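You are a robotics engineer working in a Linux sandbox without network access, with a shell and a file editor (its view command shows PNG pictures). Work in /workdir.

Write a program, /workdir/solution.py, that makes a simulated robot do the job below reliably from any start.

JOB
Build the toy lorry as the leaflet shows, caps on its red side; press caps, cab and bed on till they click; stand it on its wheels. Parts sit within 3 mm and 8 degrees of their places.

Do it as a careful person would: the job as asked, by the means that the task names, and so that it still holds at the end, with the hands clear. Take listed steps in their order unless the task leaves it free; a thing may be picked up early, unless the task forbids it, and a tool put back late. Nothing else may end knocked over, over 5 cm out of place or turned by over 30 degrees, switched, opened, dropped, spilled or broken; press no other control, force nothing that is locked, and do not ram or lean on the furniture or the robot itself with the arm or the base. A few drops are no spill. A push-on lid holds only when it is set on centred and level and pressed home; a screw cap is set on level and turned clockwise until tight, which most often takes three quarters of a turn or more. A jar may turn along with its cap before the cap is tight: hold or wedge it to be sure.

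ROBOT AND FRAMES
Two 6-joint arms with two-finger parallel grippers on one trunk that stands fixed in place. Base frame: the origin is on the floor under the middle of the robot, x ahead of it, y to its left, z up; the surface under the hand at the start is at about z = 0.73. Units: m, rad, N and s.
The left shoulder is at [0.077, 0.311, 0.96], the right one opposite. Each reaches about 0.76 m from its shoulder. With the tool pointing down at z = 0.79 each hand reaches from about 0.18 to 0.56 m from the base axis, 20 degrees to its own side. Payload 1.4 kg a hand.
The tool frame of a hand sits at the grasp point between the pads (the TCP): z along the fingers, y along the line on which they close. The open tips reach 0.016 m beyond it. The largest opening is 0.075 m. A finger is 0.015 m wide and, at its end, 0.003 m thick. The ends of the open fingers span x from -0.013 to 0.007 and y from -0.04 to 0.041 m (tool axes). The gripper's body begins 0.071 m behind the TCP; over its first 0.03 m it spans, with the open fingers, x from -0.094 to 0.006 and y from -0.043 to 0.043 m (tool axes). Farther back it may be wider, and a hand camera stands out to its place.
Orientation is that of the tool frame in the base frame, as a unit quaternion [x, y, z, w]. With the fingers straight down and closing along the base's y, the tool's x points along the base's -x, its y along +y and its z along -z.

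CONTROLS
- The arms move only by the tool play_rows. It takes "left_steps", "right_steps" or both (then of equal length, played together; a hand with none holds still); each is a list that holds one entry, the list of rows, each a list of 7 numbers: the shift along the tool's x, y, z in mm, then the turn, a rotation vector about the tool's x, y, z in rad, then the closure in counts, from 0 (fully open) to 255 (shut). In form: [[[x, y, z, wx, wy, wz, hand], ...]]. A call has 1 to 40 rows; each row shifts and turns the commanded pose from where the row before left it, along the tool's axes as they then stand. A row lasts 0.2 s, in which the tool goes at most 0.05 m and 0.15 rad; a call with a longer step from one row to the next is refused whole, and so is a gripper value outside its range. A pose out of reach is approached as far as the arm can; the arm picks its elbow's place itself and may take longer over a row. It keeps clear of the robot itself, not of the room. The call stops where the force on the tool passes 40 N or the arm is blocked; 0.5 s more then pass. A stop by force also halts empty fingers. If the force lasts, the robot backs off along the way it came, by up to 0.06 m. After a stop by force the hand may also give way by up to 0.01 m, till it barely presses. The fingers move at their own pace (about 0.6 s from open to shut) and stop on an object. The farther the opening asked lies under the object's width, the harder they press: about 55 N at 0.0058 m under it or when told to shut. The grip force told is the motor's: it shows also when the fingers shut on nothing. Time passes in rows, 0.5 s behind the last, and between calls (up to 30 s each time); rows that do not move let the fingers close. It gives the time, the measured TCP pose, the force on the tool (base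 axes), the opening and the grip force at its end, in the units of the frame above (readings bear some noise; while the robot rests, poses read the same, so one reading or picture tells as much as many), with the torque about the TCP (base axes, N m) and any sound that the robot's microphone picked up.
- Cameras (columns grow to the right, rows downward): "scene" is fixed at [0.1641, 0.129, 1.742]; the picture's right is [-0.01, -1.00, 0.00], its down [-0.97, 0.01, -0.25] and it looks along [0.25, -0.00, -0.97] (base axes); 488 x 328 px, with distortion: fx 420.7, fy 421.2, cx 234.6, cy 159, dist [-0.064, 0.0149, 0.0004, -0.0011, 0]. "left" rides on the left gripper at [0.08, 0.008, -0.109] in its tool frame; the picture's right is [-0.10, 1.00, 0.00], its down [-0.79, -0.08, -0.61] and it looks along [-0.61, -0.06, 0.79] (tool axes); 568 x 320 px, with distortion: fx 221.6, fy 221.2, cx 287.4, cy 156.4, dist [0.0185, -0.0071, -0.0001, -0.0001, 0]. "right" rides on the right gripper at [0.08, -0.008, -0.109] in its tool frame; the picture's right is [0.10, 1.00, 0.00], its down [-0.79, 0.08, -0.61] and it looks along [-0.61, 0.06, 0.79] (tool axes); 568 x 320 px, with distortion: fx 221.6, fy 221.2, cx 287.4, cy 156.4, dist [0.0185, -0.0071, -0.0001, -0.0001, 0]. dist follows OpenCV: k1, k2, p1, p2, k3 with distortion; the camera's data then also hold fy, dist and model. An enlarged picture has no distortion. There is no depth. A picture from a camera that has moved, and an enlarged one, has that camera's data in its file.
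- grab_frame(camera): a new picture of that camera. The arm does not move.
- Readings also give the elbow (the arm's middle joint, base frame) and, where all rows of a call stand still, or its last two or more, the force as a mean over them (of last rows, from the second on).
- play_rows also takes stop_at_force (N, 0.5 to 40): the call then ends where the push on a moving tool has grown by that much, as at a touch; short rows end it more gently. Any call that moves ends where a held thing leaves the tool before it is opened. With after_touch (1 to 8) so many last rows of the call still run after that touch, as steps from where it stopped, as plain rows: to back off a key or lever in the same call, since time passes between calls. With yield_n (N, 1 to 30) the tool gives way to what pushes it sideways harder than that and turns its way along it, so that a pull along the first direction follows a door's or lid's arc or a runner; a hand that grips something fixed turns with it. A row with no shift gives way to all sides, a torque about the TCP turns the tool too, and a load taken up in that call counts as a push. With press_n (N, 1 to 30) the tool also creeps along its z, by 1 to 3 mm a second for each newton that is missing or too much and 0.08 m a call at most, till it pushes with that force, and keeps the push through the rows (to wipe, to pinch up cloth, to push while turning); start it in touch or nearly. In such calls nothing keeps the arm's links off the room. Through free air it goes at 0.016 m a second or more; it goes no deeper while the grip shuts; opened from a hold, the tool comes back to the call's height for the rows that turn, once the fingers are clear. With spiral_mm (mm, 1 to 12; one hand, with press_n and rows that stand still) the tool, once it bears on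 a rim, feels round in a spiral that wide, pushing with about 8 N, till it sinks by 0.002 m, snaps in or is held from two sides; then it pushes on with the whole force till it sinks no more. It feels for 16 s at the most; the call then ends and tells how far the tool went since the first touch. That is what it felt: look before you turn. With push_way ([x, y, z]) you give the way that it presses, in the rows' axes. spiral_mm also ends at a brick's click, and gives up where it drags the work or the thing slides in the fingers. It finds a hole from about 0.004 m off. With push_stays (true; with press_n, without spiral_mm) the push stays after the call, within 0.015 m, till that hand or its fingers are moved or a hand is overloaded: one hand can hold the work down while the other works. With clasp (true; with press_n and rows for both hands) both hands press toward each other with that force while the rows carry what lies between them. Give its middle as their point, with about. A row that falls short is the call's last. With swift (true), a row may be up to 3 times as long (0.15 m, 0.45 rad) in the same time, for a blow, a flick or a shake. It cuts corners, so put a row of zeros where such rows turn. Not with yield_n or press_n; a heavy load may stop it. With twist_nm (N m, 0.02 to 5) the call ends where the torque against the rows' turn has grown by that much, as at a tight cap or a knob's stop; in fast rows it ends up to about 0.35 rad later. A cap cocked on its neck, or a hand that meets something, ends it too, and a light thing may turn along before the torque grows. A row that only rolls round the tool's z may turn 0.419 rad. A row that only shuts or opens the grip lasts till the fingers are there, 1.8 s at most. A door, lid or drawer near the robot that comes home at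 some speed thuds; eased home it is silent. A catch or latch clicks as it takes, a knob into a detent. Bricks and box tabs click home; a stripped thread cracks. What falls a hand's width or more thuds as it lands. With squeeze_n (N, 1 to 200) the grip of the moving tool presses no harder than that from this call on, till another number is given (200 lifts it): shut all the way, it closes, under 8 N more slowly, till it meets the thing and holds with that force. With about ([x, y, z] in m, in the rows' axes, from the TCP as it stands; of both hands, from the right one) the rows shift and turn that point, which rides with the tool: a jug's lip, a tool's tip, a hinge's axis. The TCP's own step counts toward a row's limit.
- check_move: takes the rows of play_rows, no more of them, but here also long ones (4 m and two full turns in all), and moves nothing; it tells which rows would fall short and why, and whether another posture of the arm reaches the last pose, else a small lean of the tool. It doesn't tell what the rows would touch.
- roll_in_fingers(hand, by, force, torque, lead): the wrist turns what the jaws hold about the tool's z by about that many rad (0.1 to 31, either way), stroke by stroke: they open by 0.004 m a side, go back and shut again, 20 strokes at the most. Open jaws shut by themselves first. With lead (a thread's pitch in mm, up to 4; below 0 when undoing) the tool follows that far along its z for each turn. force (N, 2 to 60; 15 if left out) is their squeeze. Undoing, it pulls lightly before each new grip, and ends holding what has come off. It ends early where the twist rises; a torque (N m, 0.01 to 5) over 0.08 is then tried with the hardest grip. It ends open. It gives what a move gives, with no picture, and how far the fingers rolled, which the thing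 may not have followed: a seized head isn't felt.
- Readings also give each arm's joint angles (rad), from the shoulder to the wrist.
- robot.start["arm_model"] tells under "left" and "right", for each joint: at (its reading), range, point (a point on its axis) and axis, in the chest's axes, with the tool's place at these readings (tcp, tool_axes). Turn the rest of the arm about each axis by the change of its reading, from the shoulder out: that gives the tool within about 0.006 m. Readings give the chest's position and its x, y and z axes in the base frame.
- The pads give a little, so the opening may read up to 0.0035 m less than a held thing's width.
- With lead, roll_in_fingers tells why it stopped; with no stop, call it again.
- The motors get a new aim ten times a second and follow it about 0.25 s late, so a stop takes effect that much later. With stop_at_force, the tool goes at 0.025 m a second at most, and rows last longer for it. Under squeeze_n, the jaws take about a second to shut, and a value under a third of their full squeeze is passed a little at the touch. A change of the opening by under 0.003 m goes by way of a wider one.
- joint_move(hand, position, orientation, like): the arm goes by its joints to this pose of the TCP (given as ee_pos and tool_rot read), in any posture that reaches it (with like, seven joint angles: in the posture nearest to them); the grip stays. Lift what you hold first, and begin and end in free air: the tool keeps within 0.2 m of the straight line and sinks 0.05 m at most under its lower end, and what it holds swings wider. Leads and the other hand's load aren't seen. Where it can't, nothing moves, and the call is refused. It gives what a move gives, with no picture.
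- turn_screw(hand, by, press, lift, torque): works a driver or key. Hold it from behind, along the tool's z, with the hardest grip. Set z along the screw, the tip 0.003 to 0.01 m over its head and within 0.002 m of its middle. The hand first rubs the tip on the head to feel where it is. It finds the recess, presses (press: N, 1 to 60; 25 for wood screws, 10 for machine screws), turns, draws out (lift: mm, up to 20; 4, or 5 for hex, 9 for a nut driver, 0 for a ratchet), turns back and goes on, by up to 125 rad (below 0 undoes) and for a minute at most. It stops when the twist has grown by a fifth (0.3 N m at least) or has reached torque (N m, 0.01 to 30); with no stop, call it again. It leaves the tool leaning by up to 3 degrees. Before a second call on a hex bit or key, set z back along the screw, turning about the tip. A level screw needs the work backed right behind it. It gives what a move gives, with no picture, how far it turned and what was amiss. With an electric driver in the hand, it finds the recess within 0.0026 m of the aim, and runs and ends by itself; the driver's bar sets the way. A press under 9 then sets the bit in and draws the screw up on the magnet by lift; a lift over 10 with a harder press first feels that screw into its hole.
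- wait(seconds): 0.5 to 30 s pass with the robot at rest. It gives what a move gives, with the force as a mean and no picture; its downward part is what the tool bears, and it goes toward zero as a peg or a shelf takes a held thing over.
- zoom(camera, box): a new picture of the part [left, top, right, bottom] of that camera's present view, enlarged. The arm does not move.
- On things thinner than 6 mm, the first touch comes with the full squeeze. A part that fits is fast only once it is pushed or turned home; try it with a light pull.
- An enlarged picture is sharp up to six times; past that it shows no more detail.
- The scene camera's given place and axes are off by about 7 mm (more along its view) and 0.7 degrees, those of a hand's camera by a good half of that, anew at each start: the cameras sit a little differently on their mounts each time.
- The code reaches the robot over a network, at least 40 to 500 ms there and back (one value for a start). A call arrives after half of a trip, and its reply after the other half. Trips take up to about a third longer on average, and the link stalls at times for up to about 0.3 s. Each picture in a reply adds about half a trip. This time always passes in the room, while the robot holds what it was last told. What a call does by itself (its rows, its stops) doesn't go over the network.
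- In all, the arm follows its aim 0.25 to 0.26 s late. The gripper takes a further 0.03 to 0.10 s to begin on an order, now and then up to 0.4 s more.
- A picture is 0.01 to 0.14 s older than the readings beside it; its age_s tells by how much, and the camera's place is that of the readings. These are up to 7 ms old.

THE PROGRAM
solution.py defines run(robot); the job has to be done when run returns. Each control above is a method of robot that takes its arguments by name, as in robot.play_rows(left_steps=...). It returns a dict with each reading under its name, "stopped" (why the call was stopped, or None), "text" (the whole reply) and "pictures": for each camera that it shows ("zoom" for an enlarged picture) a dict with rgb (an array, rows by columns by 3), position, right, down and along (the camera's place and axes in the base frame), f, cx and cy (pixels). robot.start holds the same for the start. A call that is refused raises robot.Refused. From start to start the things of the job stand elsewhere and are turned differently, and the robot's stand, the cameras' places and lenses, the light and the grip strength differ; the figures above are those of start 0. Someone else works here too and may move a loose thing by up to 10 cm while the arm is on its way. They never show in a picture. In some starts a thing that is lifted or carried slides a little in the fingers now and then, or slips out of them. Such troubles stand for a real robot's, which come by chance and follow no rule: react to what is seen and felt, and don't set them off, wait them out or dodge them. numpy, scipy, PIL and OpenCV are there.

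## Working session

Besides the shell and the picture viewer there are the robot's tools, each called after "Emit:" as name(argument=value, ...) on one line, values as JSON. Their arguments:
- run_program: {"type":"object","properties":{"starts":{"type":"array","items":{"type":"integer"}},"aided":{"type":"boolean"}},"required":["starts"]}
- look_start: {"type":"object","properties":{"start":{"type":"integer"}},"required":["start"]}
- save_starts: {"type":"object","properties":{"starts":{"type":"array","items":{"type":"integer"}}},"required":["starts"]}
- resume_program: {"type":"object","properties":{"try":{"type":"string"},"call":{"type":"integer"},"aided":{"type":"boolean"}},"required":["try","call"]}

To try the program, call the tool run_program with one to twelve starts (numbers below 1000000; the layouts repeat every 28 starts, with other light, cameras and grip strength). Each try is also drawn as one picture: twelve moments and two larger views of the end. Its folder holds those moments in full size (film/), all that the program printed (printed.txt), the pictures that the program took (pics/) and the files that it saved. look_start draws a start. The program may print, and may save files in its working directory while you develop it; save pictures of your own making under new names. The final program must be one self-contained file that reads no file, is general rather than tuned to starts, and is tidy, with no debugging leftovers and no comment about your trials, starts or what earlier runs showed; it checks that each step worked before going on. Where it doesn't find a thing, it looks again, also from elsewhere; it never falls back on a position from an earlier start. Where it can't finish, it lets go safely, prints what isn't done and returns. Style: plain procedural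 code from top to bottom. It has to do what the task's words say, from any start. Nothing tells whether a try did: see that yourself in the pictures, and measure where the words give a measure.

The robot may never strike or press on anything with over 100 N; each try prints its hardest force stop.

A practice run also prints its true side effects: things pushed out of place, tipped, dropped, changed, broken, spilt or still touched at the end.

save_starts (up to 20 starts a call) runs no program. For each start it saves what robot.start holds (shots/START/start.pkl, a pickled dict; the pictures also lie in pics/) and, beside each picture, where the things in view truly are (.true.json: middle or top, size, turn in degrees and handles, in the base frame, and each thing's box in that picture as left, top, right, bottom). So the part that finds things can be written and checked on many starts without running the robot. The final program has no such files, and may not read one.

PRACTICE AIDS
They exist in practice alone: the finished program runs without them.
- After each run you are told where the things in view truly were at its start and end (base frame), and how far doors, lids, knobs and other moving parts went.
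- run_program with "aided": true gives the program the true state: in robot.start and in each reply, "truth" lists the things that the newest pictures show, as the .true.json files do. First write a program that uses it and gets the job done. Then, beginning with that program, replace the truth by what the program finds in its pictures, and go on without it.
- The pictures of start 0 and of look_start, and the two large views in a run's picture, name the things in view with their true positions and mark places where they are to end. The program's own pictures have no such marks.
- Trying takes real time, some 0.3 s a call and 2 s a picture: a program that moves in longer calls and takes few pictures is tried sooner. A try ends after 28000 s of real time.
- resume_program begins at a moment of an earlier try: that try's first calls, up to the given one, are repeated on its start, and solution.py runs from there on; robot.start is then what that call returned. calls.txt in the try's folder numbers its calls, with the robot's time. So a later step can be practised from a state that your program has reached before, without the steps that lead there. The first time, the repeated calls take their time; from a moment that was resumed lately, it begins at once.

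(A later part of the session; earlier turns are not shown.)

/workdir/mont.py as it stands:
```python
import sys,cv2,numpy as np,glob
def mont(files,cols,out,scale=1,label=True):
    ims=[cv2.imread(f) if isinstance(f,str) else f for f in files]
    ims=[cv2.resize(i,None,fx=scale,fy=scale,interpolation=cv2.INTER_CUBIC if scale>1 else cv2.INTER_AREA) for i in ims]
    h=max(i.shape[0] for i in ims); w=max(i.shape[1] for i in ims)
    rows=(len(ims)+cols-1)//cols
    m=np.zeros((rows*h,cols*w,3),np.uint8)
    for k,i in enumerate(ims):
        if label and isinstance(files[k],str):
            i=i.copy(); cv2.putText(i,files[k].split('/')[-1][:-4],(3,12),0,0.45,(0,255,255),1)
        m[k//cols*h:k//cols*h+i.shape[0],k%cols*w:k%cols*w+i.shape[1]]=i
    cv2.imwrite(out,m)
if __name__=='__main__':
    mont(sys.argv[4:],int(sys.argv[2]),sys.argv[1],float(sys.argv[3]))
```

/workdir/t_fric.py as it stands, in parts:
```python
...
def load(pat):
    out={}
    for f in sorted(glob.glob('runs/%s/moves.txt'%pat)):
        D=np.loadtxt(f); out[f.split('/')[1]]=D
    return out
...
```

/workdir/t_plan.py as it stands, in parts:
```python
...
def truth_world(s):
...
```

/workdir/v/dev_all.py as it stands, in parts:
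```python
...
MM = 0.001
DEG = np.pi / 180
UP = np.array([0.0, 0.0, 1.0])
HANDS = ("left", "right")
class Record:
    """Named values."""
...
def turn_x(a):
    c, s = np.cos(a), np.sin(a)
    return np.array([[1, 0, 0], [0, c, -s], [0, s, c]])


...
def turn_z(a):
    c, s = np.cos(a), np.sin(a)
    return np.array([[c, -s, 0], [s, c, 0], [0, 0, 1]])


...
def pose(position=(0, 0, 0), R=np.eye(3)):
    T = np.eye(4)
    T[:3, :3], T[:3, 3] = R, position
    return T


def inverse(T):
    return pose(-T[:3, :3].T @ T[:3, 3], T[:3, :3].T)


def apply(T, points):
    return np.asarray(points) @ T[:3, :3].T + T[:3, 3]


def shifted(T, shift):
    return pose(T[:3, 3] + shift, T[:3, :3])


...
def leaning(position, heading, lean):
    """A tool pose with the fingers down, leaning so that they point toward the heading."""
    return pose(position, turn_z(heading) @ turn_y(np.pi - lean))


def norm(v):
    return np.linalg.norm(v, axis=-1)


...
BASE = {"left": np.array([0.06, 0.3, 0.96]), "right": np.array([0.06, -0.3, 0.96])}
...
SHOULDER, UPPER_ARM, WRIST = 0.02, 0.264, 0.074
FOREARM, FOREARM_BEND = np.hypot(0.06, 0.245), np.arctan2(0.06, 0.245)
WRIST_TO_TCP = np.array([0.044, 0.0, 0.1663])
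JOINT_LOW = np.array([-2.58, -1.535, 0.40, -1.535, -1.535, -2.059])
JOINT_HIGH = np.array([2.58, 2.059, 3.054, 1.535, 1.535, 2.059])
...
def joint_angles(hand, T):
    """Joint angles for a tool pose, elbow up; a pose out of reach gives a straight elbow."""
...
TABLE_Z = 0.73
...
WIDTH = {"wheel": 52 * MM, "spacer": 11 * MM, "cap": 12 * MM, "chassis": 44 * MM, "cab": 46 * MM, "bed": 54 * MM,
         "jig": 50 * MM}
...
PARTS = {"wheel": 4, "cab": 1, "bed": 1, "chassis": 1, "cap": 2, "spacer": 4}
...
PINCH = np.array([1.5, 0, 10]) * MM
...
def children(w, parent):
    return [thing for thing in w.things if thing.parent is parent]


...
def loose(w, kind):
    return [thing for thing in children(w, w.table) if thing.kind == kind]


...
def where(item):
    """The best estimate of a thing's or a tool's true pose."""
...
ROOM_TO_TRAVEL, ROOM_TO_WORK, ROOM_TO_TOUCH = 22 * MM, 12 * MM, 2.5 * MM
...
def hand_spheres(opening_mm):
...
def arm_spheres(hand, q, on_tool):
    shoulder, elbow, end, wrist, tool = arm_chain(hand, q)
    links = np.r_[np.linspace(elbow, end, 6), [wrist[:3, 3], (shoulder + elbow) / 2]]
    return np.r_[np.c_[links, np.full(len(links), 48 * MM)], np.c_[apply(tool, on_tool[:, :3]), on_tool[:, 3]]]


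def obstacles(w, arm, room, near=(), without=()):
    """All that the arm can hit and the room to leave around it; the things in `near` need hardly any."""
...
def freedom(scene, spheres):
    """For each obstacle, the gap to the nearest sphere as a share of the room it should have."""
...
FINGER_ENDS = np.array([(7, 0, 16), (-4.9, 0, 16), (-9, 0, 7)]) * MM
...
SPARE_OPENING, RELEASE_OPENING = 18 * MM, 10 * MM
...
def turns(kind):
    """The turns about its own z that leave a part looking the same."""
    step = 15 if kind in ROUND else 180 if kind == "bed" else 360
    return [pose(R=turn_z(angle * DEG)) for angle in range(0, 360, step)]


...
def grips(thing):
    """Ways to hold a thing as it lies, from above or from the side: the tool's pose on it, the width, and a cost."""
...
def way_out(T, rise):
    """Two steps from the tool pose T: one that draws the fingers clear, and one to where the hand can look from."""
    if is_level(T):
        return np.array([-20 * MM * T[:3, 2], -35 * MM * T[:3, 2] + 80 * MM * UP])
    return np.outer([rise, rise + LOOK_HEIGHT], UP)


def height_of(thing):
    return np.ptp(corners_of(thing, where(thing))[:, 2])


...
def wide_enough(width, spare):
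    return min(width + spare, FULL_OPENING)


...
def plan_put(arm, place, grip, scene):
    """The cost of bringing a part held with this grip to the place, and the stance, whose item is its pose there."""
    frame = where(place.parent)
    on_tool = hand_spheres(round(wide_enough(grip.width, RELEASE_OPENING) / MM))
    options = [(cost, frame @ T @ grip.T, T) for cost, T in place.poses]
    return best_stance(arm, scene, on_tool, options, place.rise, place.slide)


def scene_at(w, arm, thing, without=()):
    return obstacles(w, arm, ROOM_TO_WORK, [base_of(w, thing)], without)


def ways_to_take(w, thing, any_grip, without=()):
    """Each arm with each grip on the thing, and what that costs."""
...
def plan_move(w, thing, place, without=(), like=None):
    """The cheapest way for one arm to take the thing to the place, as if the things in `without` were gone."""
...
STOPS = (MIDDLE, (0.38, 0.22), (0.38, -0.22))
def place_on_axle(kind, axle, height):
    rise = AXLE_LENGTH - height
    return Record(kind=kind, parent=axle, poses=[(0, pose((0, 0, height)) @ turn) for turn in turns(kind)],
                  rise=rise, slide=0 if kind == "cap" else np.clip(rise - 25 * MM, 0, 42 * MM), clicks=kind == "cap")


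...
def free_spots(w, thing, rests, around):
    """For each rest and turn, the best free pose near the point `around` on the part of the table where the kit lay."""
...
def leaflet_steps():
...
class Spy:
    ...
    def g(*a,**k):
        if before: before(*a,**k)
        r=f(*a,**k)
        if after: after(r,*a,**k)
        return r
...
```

```bash
cd /workdir; export OMP_NUM_THREADS=1; sleep 20; cat v/p1.txt; python3 t_why.py 3 wheel 0.657 0.396 | cut -c1-330; python3 t_why.py 8 wheel 0.726 0.086 | cut -c1-330; python3 mont.py v/m.png 2 1.5 shots/3/pics/*scene.png shots/8/pics/*scene.png
```

```text
3 whe>T(0.45,0.08):R7/l30 whe:L4/l30 whe:R4/l30 spa:L3/l30 spa:L4/l40 cha:L19/l0 spa:L2/l30 spa:L4/l40 whe:L3/l30 FAIL(no hand can bring a wheel to its place) cap:L2/l30 cap:R3/l30 cha>T(0.38,0.00):R20/l90 cab:R1/l20 bed:R1/l10 26s
11 whe:L4/l30 whe:L6/l45 spa:L2/l30 spa:L6/l45 cha:L29/l30 spa:L2/l30 - whe:R5/l40 whe:R7/l45 cap:R5/l40 cap:R6/l45 cab>T(0.38,0.00):R3/l30 cha>T(0.47,-0.10):R32/l90 cab:R1/l20 bed>T(0.35,0.03):R29w/l58 bed:R1/l20 27s
[0.657 0.396]
0.00 left c0 w0.052 [ 0.49 -0.1  -0.87] [(np.float64(0.26), 2, np.float64(1.19), [0.0, 0.0, -0.27]), (np.float64(0.25), 2, np.float64(3.95), [0.66, 0.4, 0.74]), (np.float64(0.17), 2, np.float64(4.89), [0.84, 0.01, 0.83])] [11. 76. 38. 38. 11. 19.]
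0.00 left c0 w0.052 [ 0.5   0.03 -0.87] [(np.float64(0.35), 2, np.float64(1.19), [0.0, 0.0, -0.27]), (np.float64(0.34), 2, np.float64(3.95), [0.66, 0.4, 0.74]), (np.float64(0.28), 2, np.float64(5.08), [0.84, 0.01, 0.83])] [10. 73. 43. 34.  3.  5.]
0.00 left c0 w0.052 [ 0.47  0.16 -0.87] [(np.float64(0.33), 2, np.float64(1.19), [0.0, 0.0, -0.27]), (np.float64(0.32), 2, np.float64(3.95), [0.66, 0.4, 0.74]), (np.float64(0.26), 2, np.float64(5.42), [0.84, 0.01, 0.83])] [ 8. 74. 42. 35. -5. -9.]
0.00 left c0 w0.052 [ 0.41  0.28 -0.87] [(np.float64(0.21), 2, np.float64(1.19), [0.0, 0.0, -0.27]), (np.float64(0.19), 2, np.float64(3.95), [0.66, 0.4, 0.74]), (np.float64(0.1), 2, np.float64(5.2), [0.84, 0.01, 0.83])] [  7.  77.  35.  41. -13. -24.]
0.00 left c0 w0.052 [ 0.63 -0.12 -0.77] [(np.float64(0.73), 2, np.float64(1.22), [0.0, 0.0, -0.27]), (np.float64(0.72), 2, np.float64(3.96), [0.66, 0.4, 0.74]), (np.float64(0.7), 2, np.float64(5.45), [0.84, 0.01, 0.83])] [12. 65. 65. 13. 15. 18.]
0.00 left c0 w0.052 [ 0.64  0.04 -0.77] [(np.float64(0.79), 2, np.float64(1.22), [0.0, 0.0, -0.27]), (np.float64(0.79), 2, np.float64(3.96), [0.66, 0.4, 0.74]), (np.float64(0.77), 2, np.float64(5.43), [0.84, 0.01, 0.83])] [10. 63. 68.  9.  4.  5.]
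[0.726 0.086]
0.33 left c8 w0.052 [ 0.58 -0.56 -0.59] [(np.float64(0.16), 2, np.float64(-0.71), [0.58, 0.23, 0.74]), (np.float64(0.17), 2, np.float64(0.31), [0.58, 0.23, 0.74]), (np.float64(0.17), 2, np.float64(0.68), [0.65, 0.06, 0.8])] [-12.  84.  32.  15.  25.  20.]
0.69 left c8 w0.052 [ 0.67 -0.37 -0.64] [(np.float64(0.27), 2, np.float64(-0.42), [0.65, 0.06, 0.8]), (np.float64(0.28), 2, np.float64(-0.42), [0.65, 0.06, 0.8]), (np.float64(0.27), 2, np.float64(-0.42), [0.65, 0.06, 0.8])] [-15.  81.  38.  12.  10.   9.]
0.73 left c0 w0.052 [ 0.7  -0.39 -0.59] [(np.float64(0.16), 2, np.float64(-0.7), [0.6, 0.16, 0.74]), (np.float64(0.18), 2, np.float64(-0.35), [0.65, 0.06, 0.8]), (np.float64(0.18), 2, np.float64(-0.35), [0.65, 0.06, 0.8])] [-16.  85.  32.  10.  11.   8.]
0.73 left c0 w0.052 [ 0.7  -0.39 -0.59] [(np.float64(0.16), 2, np.float64(-0.7), [0.6, 0.16, 0.74]), (np.float64(0.18), 2, np.float64(-0.35), [0.65, 0.06, 0.8]), (np.float64(0.18), 2, np.float64(-0.35), [0.65, 0.06, 0.8])] [-16.  85.  32.  10.  11.   8.]
0.75 left c8 w0.052 [ 0.7  -0.39 -0.59] [(np.float64(0.43), 2, np.float64(-0.48), [0.65, 0.06, 0.8]), (np.float64(0.44), 2, np.float64(-0.48), [0.65, 0.06, 0.8]), (np.float64(0.45), 2, np.float64(-0.48), [0.65, 0.06, 0.8])] [-15.  77.  48.   2.  11.   8.]
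0.89 left c8 w0.052 [ 0.74 -0.19 -0.64] [(np.float64(0.32), 2, np.float64(-0.74), [0.65, 0.06, 0.8]), (np.float64(0.33), 2, np.float64(-0.74), [0.65, 0.06, 0.8]), (np.float64(0.32), 2, np.float64(-0.43), [0.65, 0.06, 0.8])] [-19.  79.  41.  10.  -4.  -3.]
```

View /workdir/v/m.png

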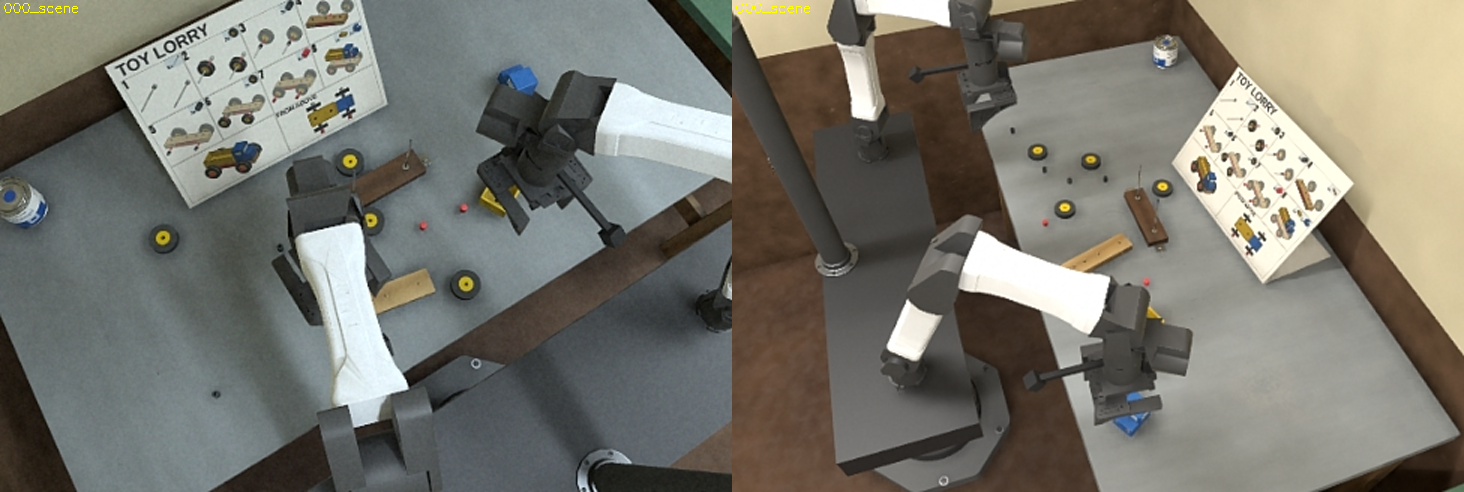

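```bash
cd /workdir; export OMP_NUM_THREADS=1; cat > v/d3.py <<'E'
import sys; sys.path.insert(0,'/workdir')
from t_why import *
w=truth_world(3)
for name,step,*d in leaflet_steps()[1:10]:
    w.brought,w.heard=None,''
    step(w,*d)
t=loose(w,'wheel')[0]; print(t.T[:3,3]); place=place_on_axle('wheel',w.axles[1],0.086); print(where(w.axles[1])[:3,3])
print(plan_move(w,t,place).cost)
print([ (x.kind,x.T[:2,3]) for x in children(w,w.table)])
for around in STOPS:
    for c,T in free_spots(w,t,w.rests['wheel'][:1],around):
        old=t.T; t.T=T; c2=plan_move(w,t,place).cost; c3=min(c for c,_ in ways_to_take(w,t,False)); t.T=old
        print(around,c,T[:3,3],c2,c3)
for arm in w.arms.values():
    sc=obstacles(w,arm,ROOM_TO_WORK,[w.jig],[t])
    print(arm.hand,[round(plan_put(arm,place,g,sc)[0],1) for g in grips(t) if g.cost<8])
E
python3 v/d3.py
```

```text
[0.613 0.036 0.   ]
[ 0.55  -0.045  0.748]
inf
[('jig', array([0.55, 0.01])), ('leaflet', array([0.7 , 0.01])), ('wheel', array([0.613, 0.036])), ('cap', array([ 0.44 , -0.013])), ('cap', array([ 0.431, -0.094])), ('cab', array([ 0.59 , -0.324])), ('bed', array([ 0.426, -0.182]))]
(0.38, 0) 0.8105863406484225 [0.35  0.025 0.   ] 2.947212005358597 0.5557217780029099
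(0.38, 0.22) 0.14142135623731708 [0.375 0.225 0.   ] 3.8760582768487213 0.5634309986295276
(0.38, -0.22) 3.5735136770411335 [ 0.325 -0.05   0.   ] 2.989474364372866 0.5683436425041891
left [inf, inf, inf, inf, inf, inf, inf, inf, inf, inf, np.float64(2.1), np.float64(3.4), np.float64(5.2), np.float64(2.7), np.float64(4.0), np.float64(4.8), inf, inf, inf, inf, inf, inf, inf, inf, inf, inf, np.float64(2.1), np.float64(3.4), np.float64(5.2), np.float64(2.7), np.float64(4.0), np.float64(4.8)]
right [np.float64(13.3), np.float64(10.5), np.float64(8.2), np.float64(6.2), np.float64(5.7), inf, inf, inf, inf, np.float64(1.2), np.float64(2.0), np.float64(3.4), np.float64(5.2), np.float64(2.6), np.float64(3.9), np.float64(4.8), np.float64(13.3), np.float64(10.5), np.float64(8.2), np.float64(6.2), np.float64(5.7), inf, inf, inf, inf, np.float64(1.2), np.float64(2.0), np.float64(3.4), np.float64(5.2), np.float64(2.6), np.float64(3.9), np.float64(4.8)]
```

```bash
cd /workdir; export OMP_NUM_THREADS=1; cat > v/d3.py <<'E'
import sys; sys.path.insert(0,'/workdir')
from t_plan import *
def why(w,thing,top=6,without=()):
    rows=[]
    for arm in w.arms.values():
        sc=scene_at(w,arm,thing,without)
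        for g in grips(thing)[:len(grips(thing))]:
            for turn in turns(thing.kind):
                T0=where(thing)
                T=T0@turn@g.T; res=[]
                on=hand_spheres(round(wide_enough(g.width,SPARE_OPENING)/MM))
                for h in [0*UP,*way_out(T,height_of(thing))]:
                    Th=shifted(T,h); q=joint_angles(arm.hand,Th); room=np.minimum(q-JOINT_LOW,JOINT_HIGH-q)-[0,0,0,0,.12,0]
                    fr=freedom(sc,arm_spheres(arm.hand,q,on)); res.append((room.min()-9*(q[2]<0.25),room.argmin(),fr.min(),fr.argmin(),q))
                bad=sum(max(0.03-r[0],0)*10+max(0.35-r[2],0)*0.3 for r in res)
                rows.append((bad,arm.hand,g.cost,'head %.0f lean %.0f'%(np.arctan2(T[1,2],T[0,2])/DEG,np.arccos(-T[2,2])/DEG),[(round(float(r[0]),2),int(r[1]),round(float(r[2]),2),sc.poses[r[3]][:2,3].round(2).tolist()) for r in res]))
    for r in sorted(rows,key=lambda r:r[0])[:top]: print('%.2f %s c%.0f'%r[:3],*r[3:])
for s,at in ((3,(0.613,0.036)),(8,(0.726,0.086))):
    w=truth_world(s)
    t=min(loose(w,'wheel'),key=lambda t:norm(t.T[:2,3]-at))
    others=[x for k in PARTS for x in loose(w,k) if x is not t]
    print(s,min(c for c,_ in ways_to_take(w,t,True,others)),min(c for c,_ in ways_to_take(w,t,True)))
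    why(w,t,5,others)
E
python3 v/d3.py
```

```text
3 inf inf
0.03 left c8 head 1 lean 40 [(0.42, 2, 0.26, [0.55, 0.06]), (0.42, 2, 0.62, [0.55, 0.06]), (0.38, 2, 0.69, [0.55, 0.06])]
0.04 left c8 head -59 lean 40 [(0.33, 2, 0.29, [0.55, 0.06]), (0.32, 2, 0.29, [0.55, 0.06]), (0.28, 2, 0.38, [0.55, 0.06])]
0.09 left c8 head 16 lean 40 [(0.14, 2, 0.21, [0.55, 0.06]), (0.13, 2, 0.21, [0.55, 0.06]), (0.04, 2, 0.31, [0.55, 0.06])]
0.10 left c0 head -14 lean 30 [(0.17, 2, 0.03, [0.55, 0.06]), (0.15, 2, 0.78, [0.55, 0.06]), (0.05, 2, 1.22, [0.55, 0.06])]
0.10 left c0 head -14 lean 30 [(0.17, 2, 0.03, [0.55, 0.06]), (0.15, 2, 0.78, [0.55, 0.06]), (0.05, 2, 1.22, [0.55, 0.06])]
8 inf inf
0.13 left c8 head -44 lean 54 [(0.16, 2, -0.08, [0.65, 0.01]), (0.17, 2, 0.62, [0.65, 0.06]), (0.17, 2, 0.68, [0.65, 0.06])]
0.63 left c0 head -29 lean 54 [(0.16, 2, -0.35, [0.65, 0.06]), (0.18, 2, -0.35, [0.65, 0.06]), (0.18, 2, -0.35, [0.65, 0.06])]
0.63 left c0 head -29 lean 54 [(0.16, 2, -0.35, [0.65, 0.06]), (0.18, 2, -0.35, [0.65, 0.06]), (0.18, 2, -0.35, [0.65, 0.06])]
0.69 left c8 head -29 lean 50 [(0.27, 2, -0.42, [0.65, 0.06]), (0.28, 2, -0.42, [0.65, 0.06]), (0.27, 2, -0.42, [0.65, 0.06])]
0.75 left c8 head -29 lean 54 [(0.43, 2, -0.48, [0.65, 0.06]), (0.44, 2, -0.48, [0.65, 0.06]), (0.45, 2, -0.48, [0.65, 0.06])]
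```

```bash
cd /workdir; export OMP_NUM_THREADS=1; cat > t_dense.py <<'E'
from t_plan import *
def vik(hand,T):
    wrist=T[:,:3,3]-T[:,:3,:3]@WRIST_TO_TCP-BASE[hand]
    sw=np.arctan2(wrist[:,1],wrist[:,0]); c,s=np.cos(sw),np.sin(sw); R=T[:,:3,:3]
    r0=c[:,None]*R[:,0]+s[:,None]*R[:,1]; r1=-s[:,None]*R[:,0]+c[:,None]*R[:,1]
    tilt=np.arctan2(r0[:,2],R[:,2,2])%(2*np.pi)
    out=np.hypot(wrist[:,0],wrist[:,1])-SHOULDER-WRIST*np.sin(tilt); up=wrist[:,2]-WRIST*np.cos(tilt)
    bend=np.arccos(np.clip((out**2+up**2-UPPER_ARM**2-FOREARM**2)/(2*UPPER_ARM*FOREARM),-1,1))
    lift=np.arctan2(out,up)-np.arctan2(FOREARM*np.sin(bend),UPPER_ARM+FOREARM*np.cos(bend)); el=bend+FOREARM_BEND
    return np.c_[sw,lift,el,tilt-lift-el,-np.arcsin(np.clip(r1[:,2],-1,1)),np.arctan2(r1[:,0],r1[:,1])]
def room(hand,T):
    q=vik(hand,T); return (np.minimum(q-JOINT_LOW,JOINT_HIGH-q)-[0,0,0,0,.12,0]).min(1)
def gap(sc,T,on):
    best=np.full(len(T),9.0); P=(T[:,None,:3,:3]@on[None,:,:3,None])[...,0]+T[:,None,:3,3]
    for p,h,c,r in zip(sc.poses,sc.halves,sc.corners,sc.rooms):
        o=abs((P-p[:3,3])@p[:3,:3])-h; x,y,z=o[...,0]+c,o[...,1]+c,o[...,2]
        side=np.hypot(np.maximum(x,0),np.maximum(y,0))+np.minimum(np.maximum(x,y),0)-c
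        g=np.hypot(np.maximum(side,0),np.maximum(z,0))+np.minimum(np.maximum(side,z),0)-on[:,3]
        best=np.minimum(best,g.min(1)+(0.006 if h[0,0]==2 else 0)-(0.008 if r>0.02 else 0))
    return best
def family_of(kind,tilts,offs,highs,heads=range(-120,121,5),leans=range(-30,61,5)):
    L=[];P=[]
    for head,lean,tilt,off,high in itertools.product(heads,leans,tilts,offs,highs):
        T=pose(R=turn_z(head*DEG))@pose((off*MM,0,high*MM),turn_x(tilt*DEG))@leaning((0,0,0),0,lean*DEG)@pose(-PINCH)
        ends=np.vstack([FINGER_ENDS+(0,s*(WIDTH[kind]/2+0.008),0) for s in(-1,1)])
        T=shifted(T,max(0.0025-apply(T,ends)[:,2].min(),0)*UP)
        L.append(T);P.append((head,lean,tilt,off,high))
    return np.array(L),np.array(P)
def explore(w,kind,at,fam,spare,top=4):
    L,P=fam; T=L.copy(); T[:,:3,3]+=(*at,TABLE_Z); res=[]
    for arm in w.arms.values():
        sc=obstacles(w,arm,ROOM_TO_WORK,[w.jig],[x for k in PARTS for x in loose(w,k)])
        keep=[0]+[i for i in range(1,len(sc.poses)) if sc.poses[i][0,3]>0.3]
        sc=Record(poses=sc.poses[keep],halves=sc.halves[keep],corners=sc.corners[keep],rooms=sc.rooms[keep])
        r=room(arm.hand,T); ok=np.nonzero(r>0.06)[0]
        if not len(ok): continue
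        g=np.concatenate([gap(sc,T[c],hand_spheres(round(min(WIDTH[kind]+spare,0.075)/MM))) for c in np.array_split(ok,1+len(ok)//1500)])
        res+=[(g[i],arm.hand,P[ok[i]],r[ok[i]]) for i in np.argsort(-g)[:top]]
    return sorted(res,key=lambda r:-r[0])[:top]
if __name__=='__main__':
  for s,kind,at in ((3,'wheel',(0.613,0.036)),(8,'wheel',(0.726,0.086)),(5,'spacer',(0.533,0.026)),(6,'spacer',(0.532,0.074))):
    w=truth_world(s)
    for name,tilts,offs,highs in ((('full',[0],[0],[7]),('weak',[0],[-16.5],[7]),('weaker',[0],[-21],[7]),('tilt',[-7,7],[0],[7]),('tiltweak',[-7,7],[-16.5],[7])) if kind=='wheel' else (('full',[0],[0],[7]),('weak',[0],[-5,5],[7]),('high',[0],[-5,0,5],[14]),('tilt',[-20,-10,10,20],[0],[7]),('all',[-20,-10,10,20],[-5,0,5],[14]))):
        r=explore(w,kind,at,family_of(kind,tilts,offs,highs),0.012,2)
        print(s,name,' | '.join('%.1f %s %s %.2f'%(g*1000,h,p,ro) for g,h,p,ro in r),flush=True)
E
time python3 t_dense.py
```

```text
3 full 8.8 left [-5 30  0  0  7] 0.07 | 4.7 left [-40  30   0   0   7] 0.15
3 weak 1.6 left [-20.   25.    0.  -16.5   7. ] 0.07 | -0.4 left [-25.   25.    0.  -16.5   7. ] 0.08
3 weaker -2.0 left [-15  25   0 -21   7] 0.16 | -2.1 left [-85  50   0 -21   7] 0.09
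3 tilt 9.0 left [-30  30  -7   0   7] 0.13 | 8.6 left [-20  30   7   0   7] 0.12
3 tiltweak 3.4 left [-25.   25.   -7.  -16.5   7. ] 0.07 | 3.3 left [-20.   25.   -7.  -16.5   7. ] 0.14
8 full 2.9 left [-35  55   0   0   7] 0.16 | -1.4 left [-30  55   0   0   7] 0.24
8 weak 2.0 left [-35.   50.    0.  -16.5   7. ] 0.17 | 0.1 left [-35.   55.    0.  -16.5   7. ] 0.43
8 weaker -0.7 left [-35  50   0 -21   7] 0.26 | -1.2 left [-40  50   0 -21   7] 0.14
8 tilt 4.2 left [-30  55  -7   0   7] 0.14 | 3.8 left [-45  55   7   0   7] 0.14
8 tiltweak 6.9 left [-35.   55.   -7.  -16.5   7. ] 0.32 | 6.5 left [-40.   55.   -7.  -16.5   7. ] 0.18
5 full -0.3 left [ 0 15  0  0  7] 0.16 | -1.1 left [ 5 15  0  0  7] 0.14
5 weak 1.5 left [-10  15   0   5   7] 0.07 | 0.2 left [-15  15   0   5   7] 0.08
5 high 1.5 left [-10  15   0   5  14] 0.06 | 0.2 left [-15  15   0   5  14] 0.08
5 tilt 1.6 left [  0   5 -20   0   7] 0.15 | 1.5 left [ -5  10 -20   0   7] 0.39
5 all 6.4 left [ -5  10 -20   5  14] 0.32 | 6.4 left [ -5  15 -20   5  14] 0.59
6 full -0.1 left [ 0 10  0  0  7] 0.25 | -0.9 left [ 0 15  0  0  7] 0.53
6 weak 4.8 left [ 0 10  0  5  7] 0.15 | 4.0 left [ 0 15  0  5  7] 0.48
6 high 5.7 left [ 0 10  0  5 14] 0.14 | 4.5 left [ 5 10  0  5 14] 0.15
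6 tilt 0.7 left [  0   5 -10   0   7] 0.18 | 0.6 left [  0   5 -20   0   7] 0.43
6 all 5.6 left [  0   5 -20   5  14] 0.36 | 5.4 left [ -5  10 -20   5  14] 0.54
real	0m4.041s
user	0m3.672s
sys	0m0.245s
```

```bash
cd /workdir; export OMP_NUM_THREADS=1; cat > v/lay.py <<'E'
import sys; sys.path.insert(0,'/workdir')
from t_plan import *
im=np.full((700,1300,3),255,np.uint8)
col={'wheel':(0,0,0),'spacer':(120,120,120),'cap':(0,0,255),'cab':(255,0,0),'bed':(0,190,220),'chassis':(0,120,0)}
def P(p): return (int(650+p[0]*1000),int(200-p[1]*1000))
cv2.rectangle(im,P((-.085,-.025)),P((.085,.025)),(0,60,120),2)
for s in range(14):
    w=truth_world(s); J=inverse(w.jig.T)
    for t in children(w,w.table):
        if t.kind in col:
            p=(J@t.T)[:2,3]; cv2.circle(im,P(p),6,col[t.kind],-1); cv2.putText(im,str(s),P(p+(.007,0)),0,0.4,col[t.kind])
    for h in HANDS:
        p=apply(J,BASE[h]); cv2.putText(im,h[0]+str(s),P(p),0,0.4,(200,0,200))
cv2.imwrite('/workdir/v/m.png',im)
E
python3 v/lay.py
```

```text
(no output)
```

View /workdir/v/m.png

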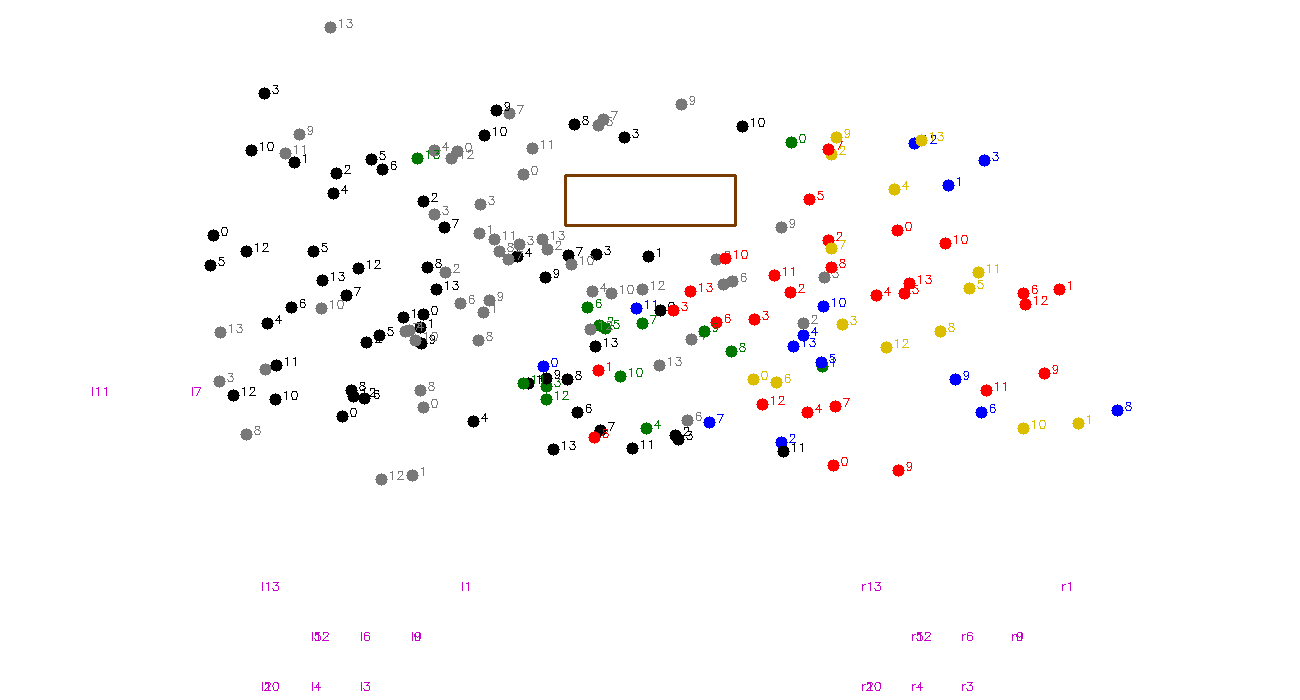

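```bash
cd /workdir; ls runs/021_start5 | grep -v "^o0\|^w0"; python3 - <<'E'
import json,glob
for s in (5,6):
    S={}
    for f in sorted(glob.glob(f'/workdir/runs/021_start{s}/pics/*.true.json')):
        for t in json.load(open(f))['things']:
            if 'spacer' in t['name']: S.setdefault(tuple(round(x,3) for x in t['centre']),[]).append(f.split('/')[-1][:3])
    for k,v in S.items():
        if k[2]<0.74 and len(v)>0: print(s,k,len(v),v[:2],v[-1])
E
grep -n "SURVEY\|SEARCHED\|NOTICED\|SETBACK" runs/021_start5/log.txt | cut -c1-260 | head
```

```text
calls.txt
film
film.png
log.txt
moves.txt
pics
printed.txt
solution.py
texts.txt
2:  96   161 NOTICED spacer [ 365.8 -197.     0. ] [-0. -0.  1.] 1 (0.92, 0.02, 1.0)
3:  97   161 SEARCHED spacer 4 calls 59 cab31(333,-219) cha50(373,-3) jig34(501,-52) whe18(447,389) whe22(459,286) whe20(373,224) bed21(404,-370) whe23(548,226) lea0(636,-39 up[-0.  1.  0.]) cap23(498,-211) cap16(401,-304) spa12(576,-2) spa20(419,-225) spa32(4
4:  97   161 SURVEY cab31(333,-219) cha50(373,-3) jig34(501,-52) whe18(447,389) whe22(459,286) whe20(373,224) bed21(404,-370) whe23(548,226) lea0(636,-39 up[-0.  1.  0.]) cap23(498,-211) cap16(401,-304) spa12(576,-2) spa20(419,-225) spa32(414,-123) spa1(366,-1
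9: 102   173 SETBACK the spacer is not where it was
31: 143   235 NOTICED spacer [534.   26.7  -0. ] [-0. -0.  1.] 1 (1.0, 0.05, 0.64)
116: 419   664 NOTICED spacer [ 173.6 -354.3    0. ] [ 0. -0.  1.] 1 (0.78, 0.07, 0.75)
117: 420   664 SEARCHED spacer 2 calls 125 cab52(333,-219) jig97(500,-53) whe42(447,388) whe51(459,286) bed40(404,-370) lea0(636,-39 up[-0.  1.  0.]) cap54(497,-212) cap35(401,-304) spa13(533,26) spa1(174,-354)
118: 420   664 SETBACK no hand can bring a spacer to its place
122: 425   673 SETBACK the spacer is not where it was
125: 495   818 NOTICED spacer [ 361.7 -193.     0. ] [-0. -0.  1.] 1 (0.75, 0.01, 0.67)
```

```bash
cd /workdir; ls runs/021_start5/pics | head -5; ls runs/021_start5/pics | wc -l; ls runs/021_start5/o014*; grep -n "NOTICED" runs/021_start6/log.txt | head -3; ls runs/021_start5/film; python3 mont.py v/m.png 2 1.3 runs/021_start5/o0143.jpg runs/021_start5/o0144.jpg runs/021_start5/o0146.jpg runs/021_start5/o0148.jpg 2>&1 | tail -1
```

```text
000_left.json
000_left.png
000_right.json
000_right.png
000_scene.json
498
runs/021_start5/o0143.jpg
runs/021_start5/o0144.jpg
runs/021_start5/o0146.jpg
runs/021_start5/o0148.jpg
2:  62    90 NOTICED cab [ 292.5 -324.7   -0. ] [0. 0. 1.] 21 (0.59, 0.22, 1.0)
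3: 120   206 NOTICED spacer [533.   72.6  -0. ] [-0. -0.  1.] 1 (1.0, 0.03, 0.67)
79: 253   390 NOTICED spacer [280.9 -26.4  -0. ] [-0. -0.  1.] 29 (1.0, 0.51, 0.67)
00_0s.png
01_37s.png
02_66s.png
03_103s.png
04_158s.png
05_225s.png
06_281s.png
07_396s.png
08_551s.png
09_723s.png
10_802s.png
11_909s.png
```

View /workdir/v/m.png

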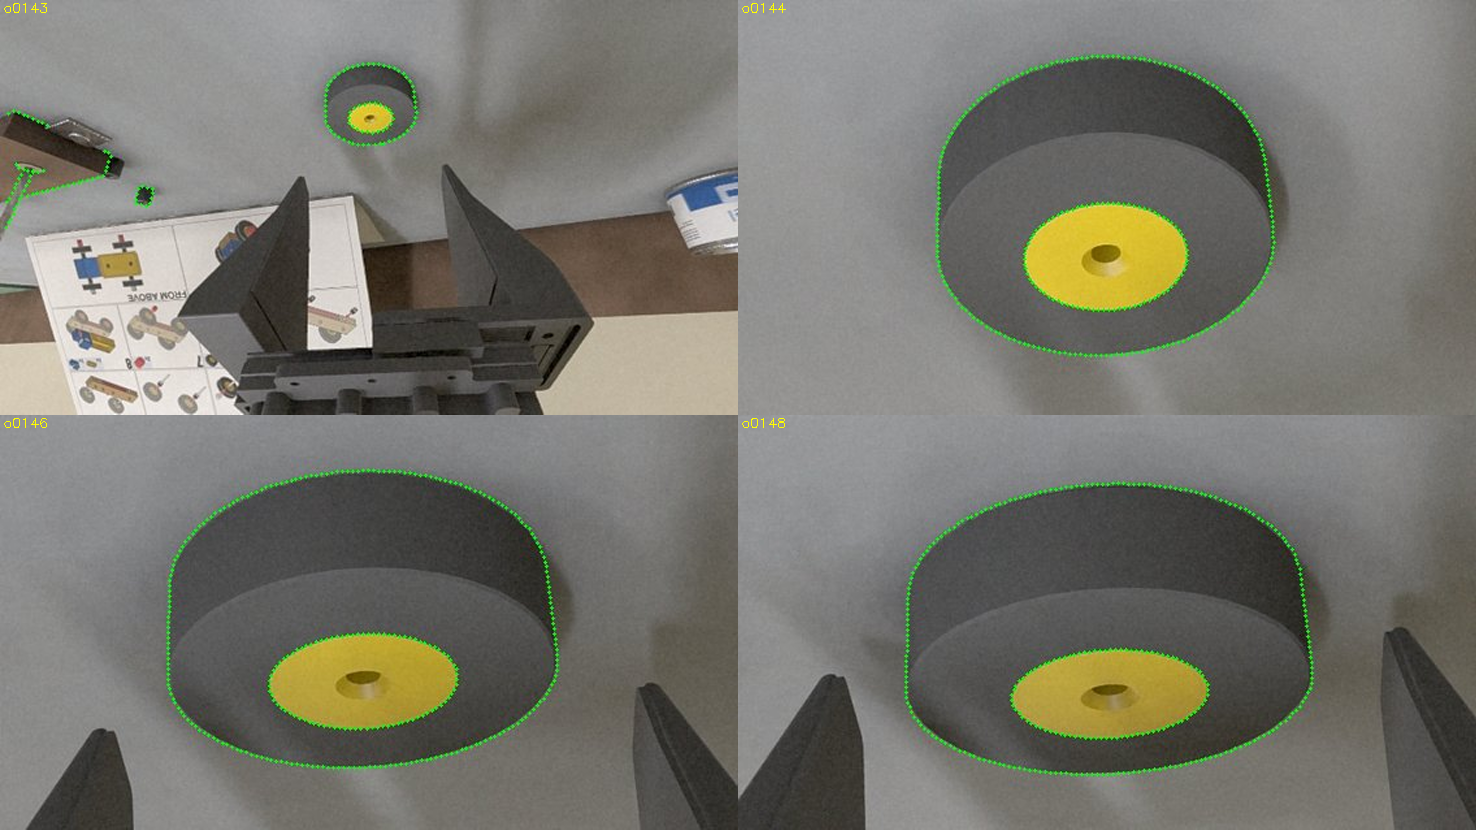

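View /workdir/runs/021_start5/film/11_909s.png

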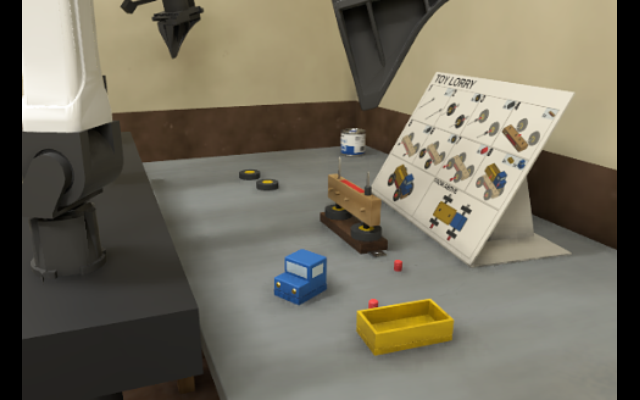

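```bash
cd /workdir; export OMP_NUM_THREADS=1; grep -ho "lea0([0-9]*,[-0-9]*\|jig[0-9]*([0-9]*,[-0-9]*" runs/02[01]*/log.txt | sed 's/jig[0-9]*/jig/' | uniq | tr '\n' ' ' | cut -c1-900; cat > v/cov.py <<'E'
import sys; sys.path.insert(0,'/workdir')
from t_dense import *
def best(w,kind,at,fam,spare):
    L,P=fam; T=L.copy(); T[:,:3,3]+=(*at,TABLE_Z); out=np.full(len(T),-0.099)
    for arm in w.arms.values():
        sc=obstacles(w,arm,ROOM_TO_WORK,[w.jig],[x for k in PARTS for x in loose(w,k)])
        keep=[0]+[i for i in range(1,len(sc.poses)) if sc.poses[i][0,3]>0.3]
        sc=Record(poses=sc.poses[keep],halves=sc.halves[keep],corners=sc.corners[keep],rooms=sc.rooms[keep])
        r=room(arm.hand,T); ok=np.nonzero(r>0.09)[0]
        if not len(ok): continue
        on=hand_spheres(round(min(WIDTH[kind]+spare,0.075)/MM))
        g=np.concatenate([gap(sc,T[c],on) for c in np.array_split(ok,1+len(ok)//500)])
        k=np.nonzero(g>0)[0]
        if len(k):
            U=T[ok[k]].copy(); U[:,2,3]+=0.04; g[k]=np.minimum(g[k],gap(sc,U,on))
        out[ok]=np.maximum(out[ok],g)
    return out
kind=sys.argv[1]
fam=family_of(kind,*(([0,-8,8],[0,-16.5],[7]) if kind=='wheel' else ([0,-20,20],[0,-5,5],[7,13])),heads=range(-90,91,5),leans=range(0,61,5)); P=fam[1]
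subs={'coarse':(P[:,2]==0)&(P[:,0]%15==0)&((P[:,1]%10==0)|(P[:,1]>40))&(P[:,4]==7),'fine':(P[:,2]==0),'tilt':P[:,2]<99}
for jx,jy in ((0.5,0.01),(0.55,-0.04),(0.6,0.06),(0.65,0.01)):
    w=truth_world(3); w.jig.T[:2,3]=jx,jy; loose(w,'leaflet')[0].T[:2,3]=jx+0.14,jy
    for v in ((0.06,0.085) if kind=='wheel' else (0.033,0.055,0.09)):
        R=[best(w,kind,(jx+v,jy+u),fam,0.012) for u in np.arange(0.12,-0.121,-0.03)]
        print(jx,jy,v,' || '.join(' '.join('%3.0f'%np.clip(1000*r[m].max(),-9,9) for r in R) for m in subs.values()),flush=True)
E
(python3 v/cov.py wheel > v/p1.txt &); python3 v/cov.py spacer; cat v/p1.txt
```

```text
jig(488,62 lea0(615,76 jig(490,64 lea0(615,76 jig(542,-63 lea0(672,-7 jig(543,-64 lea0(672,-7 jig(506,60 lea0(658,-44 jig(505,60 lea0(658,-44 jig(460,117 lea0(634,149 jig(460,117 lea0(634,149 jig(459,116 lea0(634,149 jig(459,116 lea0(634,149 jig(459,116 lea0(634,149 jig(459,116 lea0(634,149 jig(459,116 lea0(634,149 jig(459,116 lea0(634,149 jig(459,116 lea0(634,149 jig(545,-75 lea0(701,-191 jig(546,-76 lea0(701,-191 jig(549,-77 lea0(706,2 jig(551,-76 lea0(706,2 jig(551,-76 lea0(706,2 jig(551,-77 lea0(706,2 jig(551,-77 lea0(706,2 jig(551,-77 lea0(706,2 jig(551,-77 lea0(706,2 jig(551,-77 lea0(706,2 jig(551,-77 lea0(706,2 jig(501,-52 lea0(636,-39 jig(501,-52 lea0(636,-39 jig(500,-53 lea0(636,-39 jig(500,-53 lea0(636,-39 jig(500,-53 lea0(636,-39 jig(500,-53 lea0(636,-39 jig(501,11 lea0(644,132 jig(501,11 lea0(644,132 jig(500,13 lea0(644,132 jig(500,13 lea0(644,132 jig(500,13 lea0(644,132 jig(
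0.5 0.01 0.033   9   9   2   1   4   1  -3   9   9 ||   9   9   5   5   5   1   5   9   9 ||   9   9   7   7   5   6   7   9   9
0.5 0.01 0.055   9   9   9   9   9   9   9   9   9 ||   9   9   9   9   9   9   9   9   9 ||   9   9   9   9   9   9   9   9   9
0.5 0.01 0.09   9   9   9   9   9   9   9   9   9 ||   9   9   9   9   9   9   9   9   9 ||   9   9   9   9   9   9   9   9   9
0.55 -0.04 0.033   9   2  -7  -5   3  -4  -3   6   9 ||   9   2  -6  -4   4  -3  -2   8   9 ||   9   9   2   5   4   5   5   9   9
0.55 -0.04 0.055   9   9   8   9   9   5   8   9   9 ||   9   9   9   9   9   8   9   9   9 ||   9   9   9   9   9   9   9   9   9
0.55 -0.04 0.09   9   9   9   9   9   9   9   9   9 ||   9   9   9   9   9   9   9   9   9 ||   9   9   9   9   9   9   9   9   9
0.6 0.06 0.033   9  -2  -7  -6   0  -5  -7  -2   9 ||   9  -1  -6  -4   3  -4  -6  -2   9 ||   9   9   2  -1   3   2   1   9   9
0.6 0.06 0.055   9   9   2   0   7   3   2   9   9 ||   9   9   7   1   7   6   6   9   9 ||   9   9   9   7   7   6   9   9   9
0.6 0.06 0.09   9   9   9   7   9   7   5   9   9 ||   9   9   9   9   9   9   7   9   9 ||   9   9   9   9   9   9   9   9   9
0.65 0.01 0.033   9  -3  -7  -8  -3  -6  -9  -3   9 ||   9  -3  -6  -6  -1  -4  -6  -3   9 ||   9   8   0  -2  -1  -1   0   7   9
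0.65 0.01 0.055   9   8  -6  -9  -9  -9  -6   8   9 ||   9   9  -2  -9  -4  -6  -2   9   9 ||   9   9   9  -6  -4   2   9   9   9
0.65 0.01 0.09   5   5  -9  -9  -9  -9  -9  -9   5 ||   7   7  -6  -9  -9  -9  -6   7   7 ||   9   9   1  -7  -9  -9  -4   7   9
0.5 0.01 0.06   9   9   9   9   9   4   8   9   9 ||   9   9   9   9   9   9   9   9   9 ||   9   9   9   9   9   9   9   9   9
0.5 0.01 0.085   9   9   9   9   9   9   9   9   9 ||   9   9   9   9   9   9   9   9   9 ||   9   9   9   9   9   9   9   9   9
0.55 -0.04 0.06   9   4  -3   0   9   4   2   8   9 ||   9   9  -2   1   9   5   7   9   9 ||   9   9   3   6   9   7   9   9   9
0.55 -0.04 0.085   9   9   9   9   9   9   9   9   9 ||   9   9   9   9   9   9   9   9   9 ||   9   9   9   9   9   9   9   9   9
0.6 0.06 0.06   9   3  -3  -6   7  -1  -3   3   9 ||   9   4  -3  -6   7  -0  -3   3   9 ||   9   9   3  -1   7   0   2   9   9
0.6 0.06 0.085   9   9   9   5   9   5   6   9   9 ||   9   9   9   6   9   9   8   9   9 ||   9   9   9   8   9   9   8   9   9
0.65 0.01 0.06   9   2  -9  -9  -9  -7  -9   2   9 ||   9   2  -9  -9  -7  -7  -9   2   9 ||   9   9  -3  -5  -5  -3  -3   8   9
0.65 0.01 0.085   9   8  -9  -9  -9  -9  -9   5   9 ||   9   9  -5  -9  -9  -9  -5   5   9 ||   9   9  -2  -9  -9  -9  -5   8   9
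```

```bash
cd /workdir; python3 mont.py v/m.png 2 1.3 runs/021_start10/o0431.jpg runs/021_start10/o0438.jpg runs/021_start10/o0441.jpg runs/021_start10/o0451.jpg
```

```text
(no output)
```

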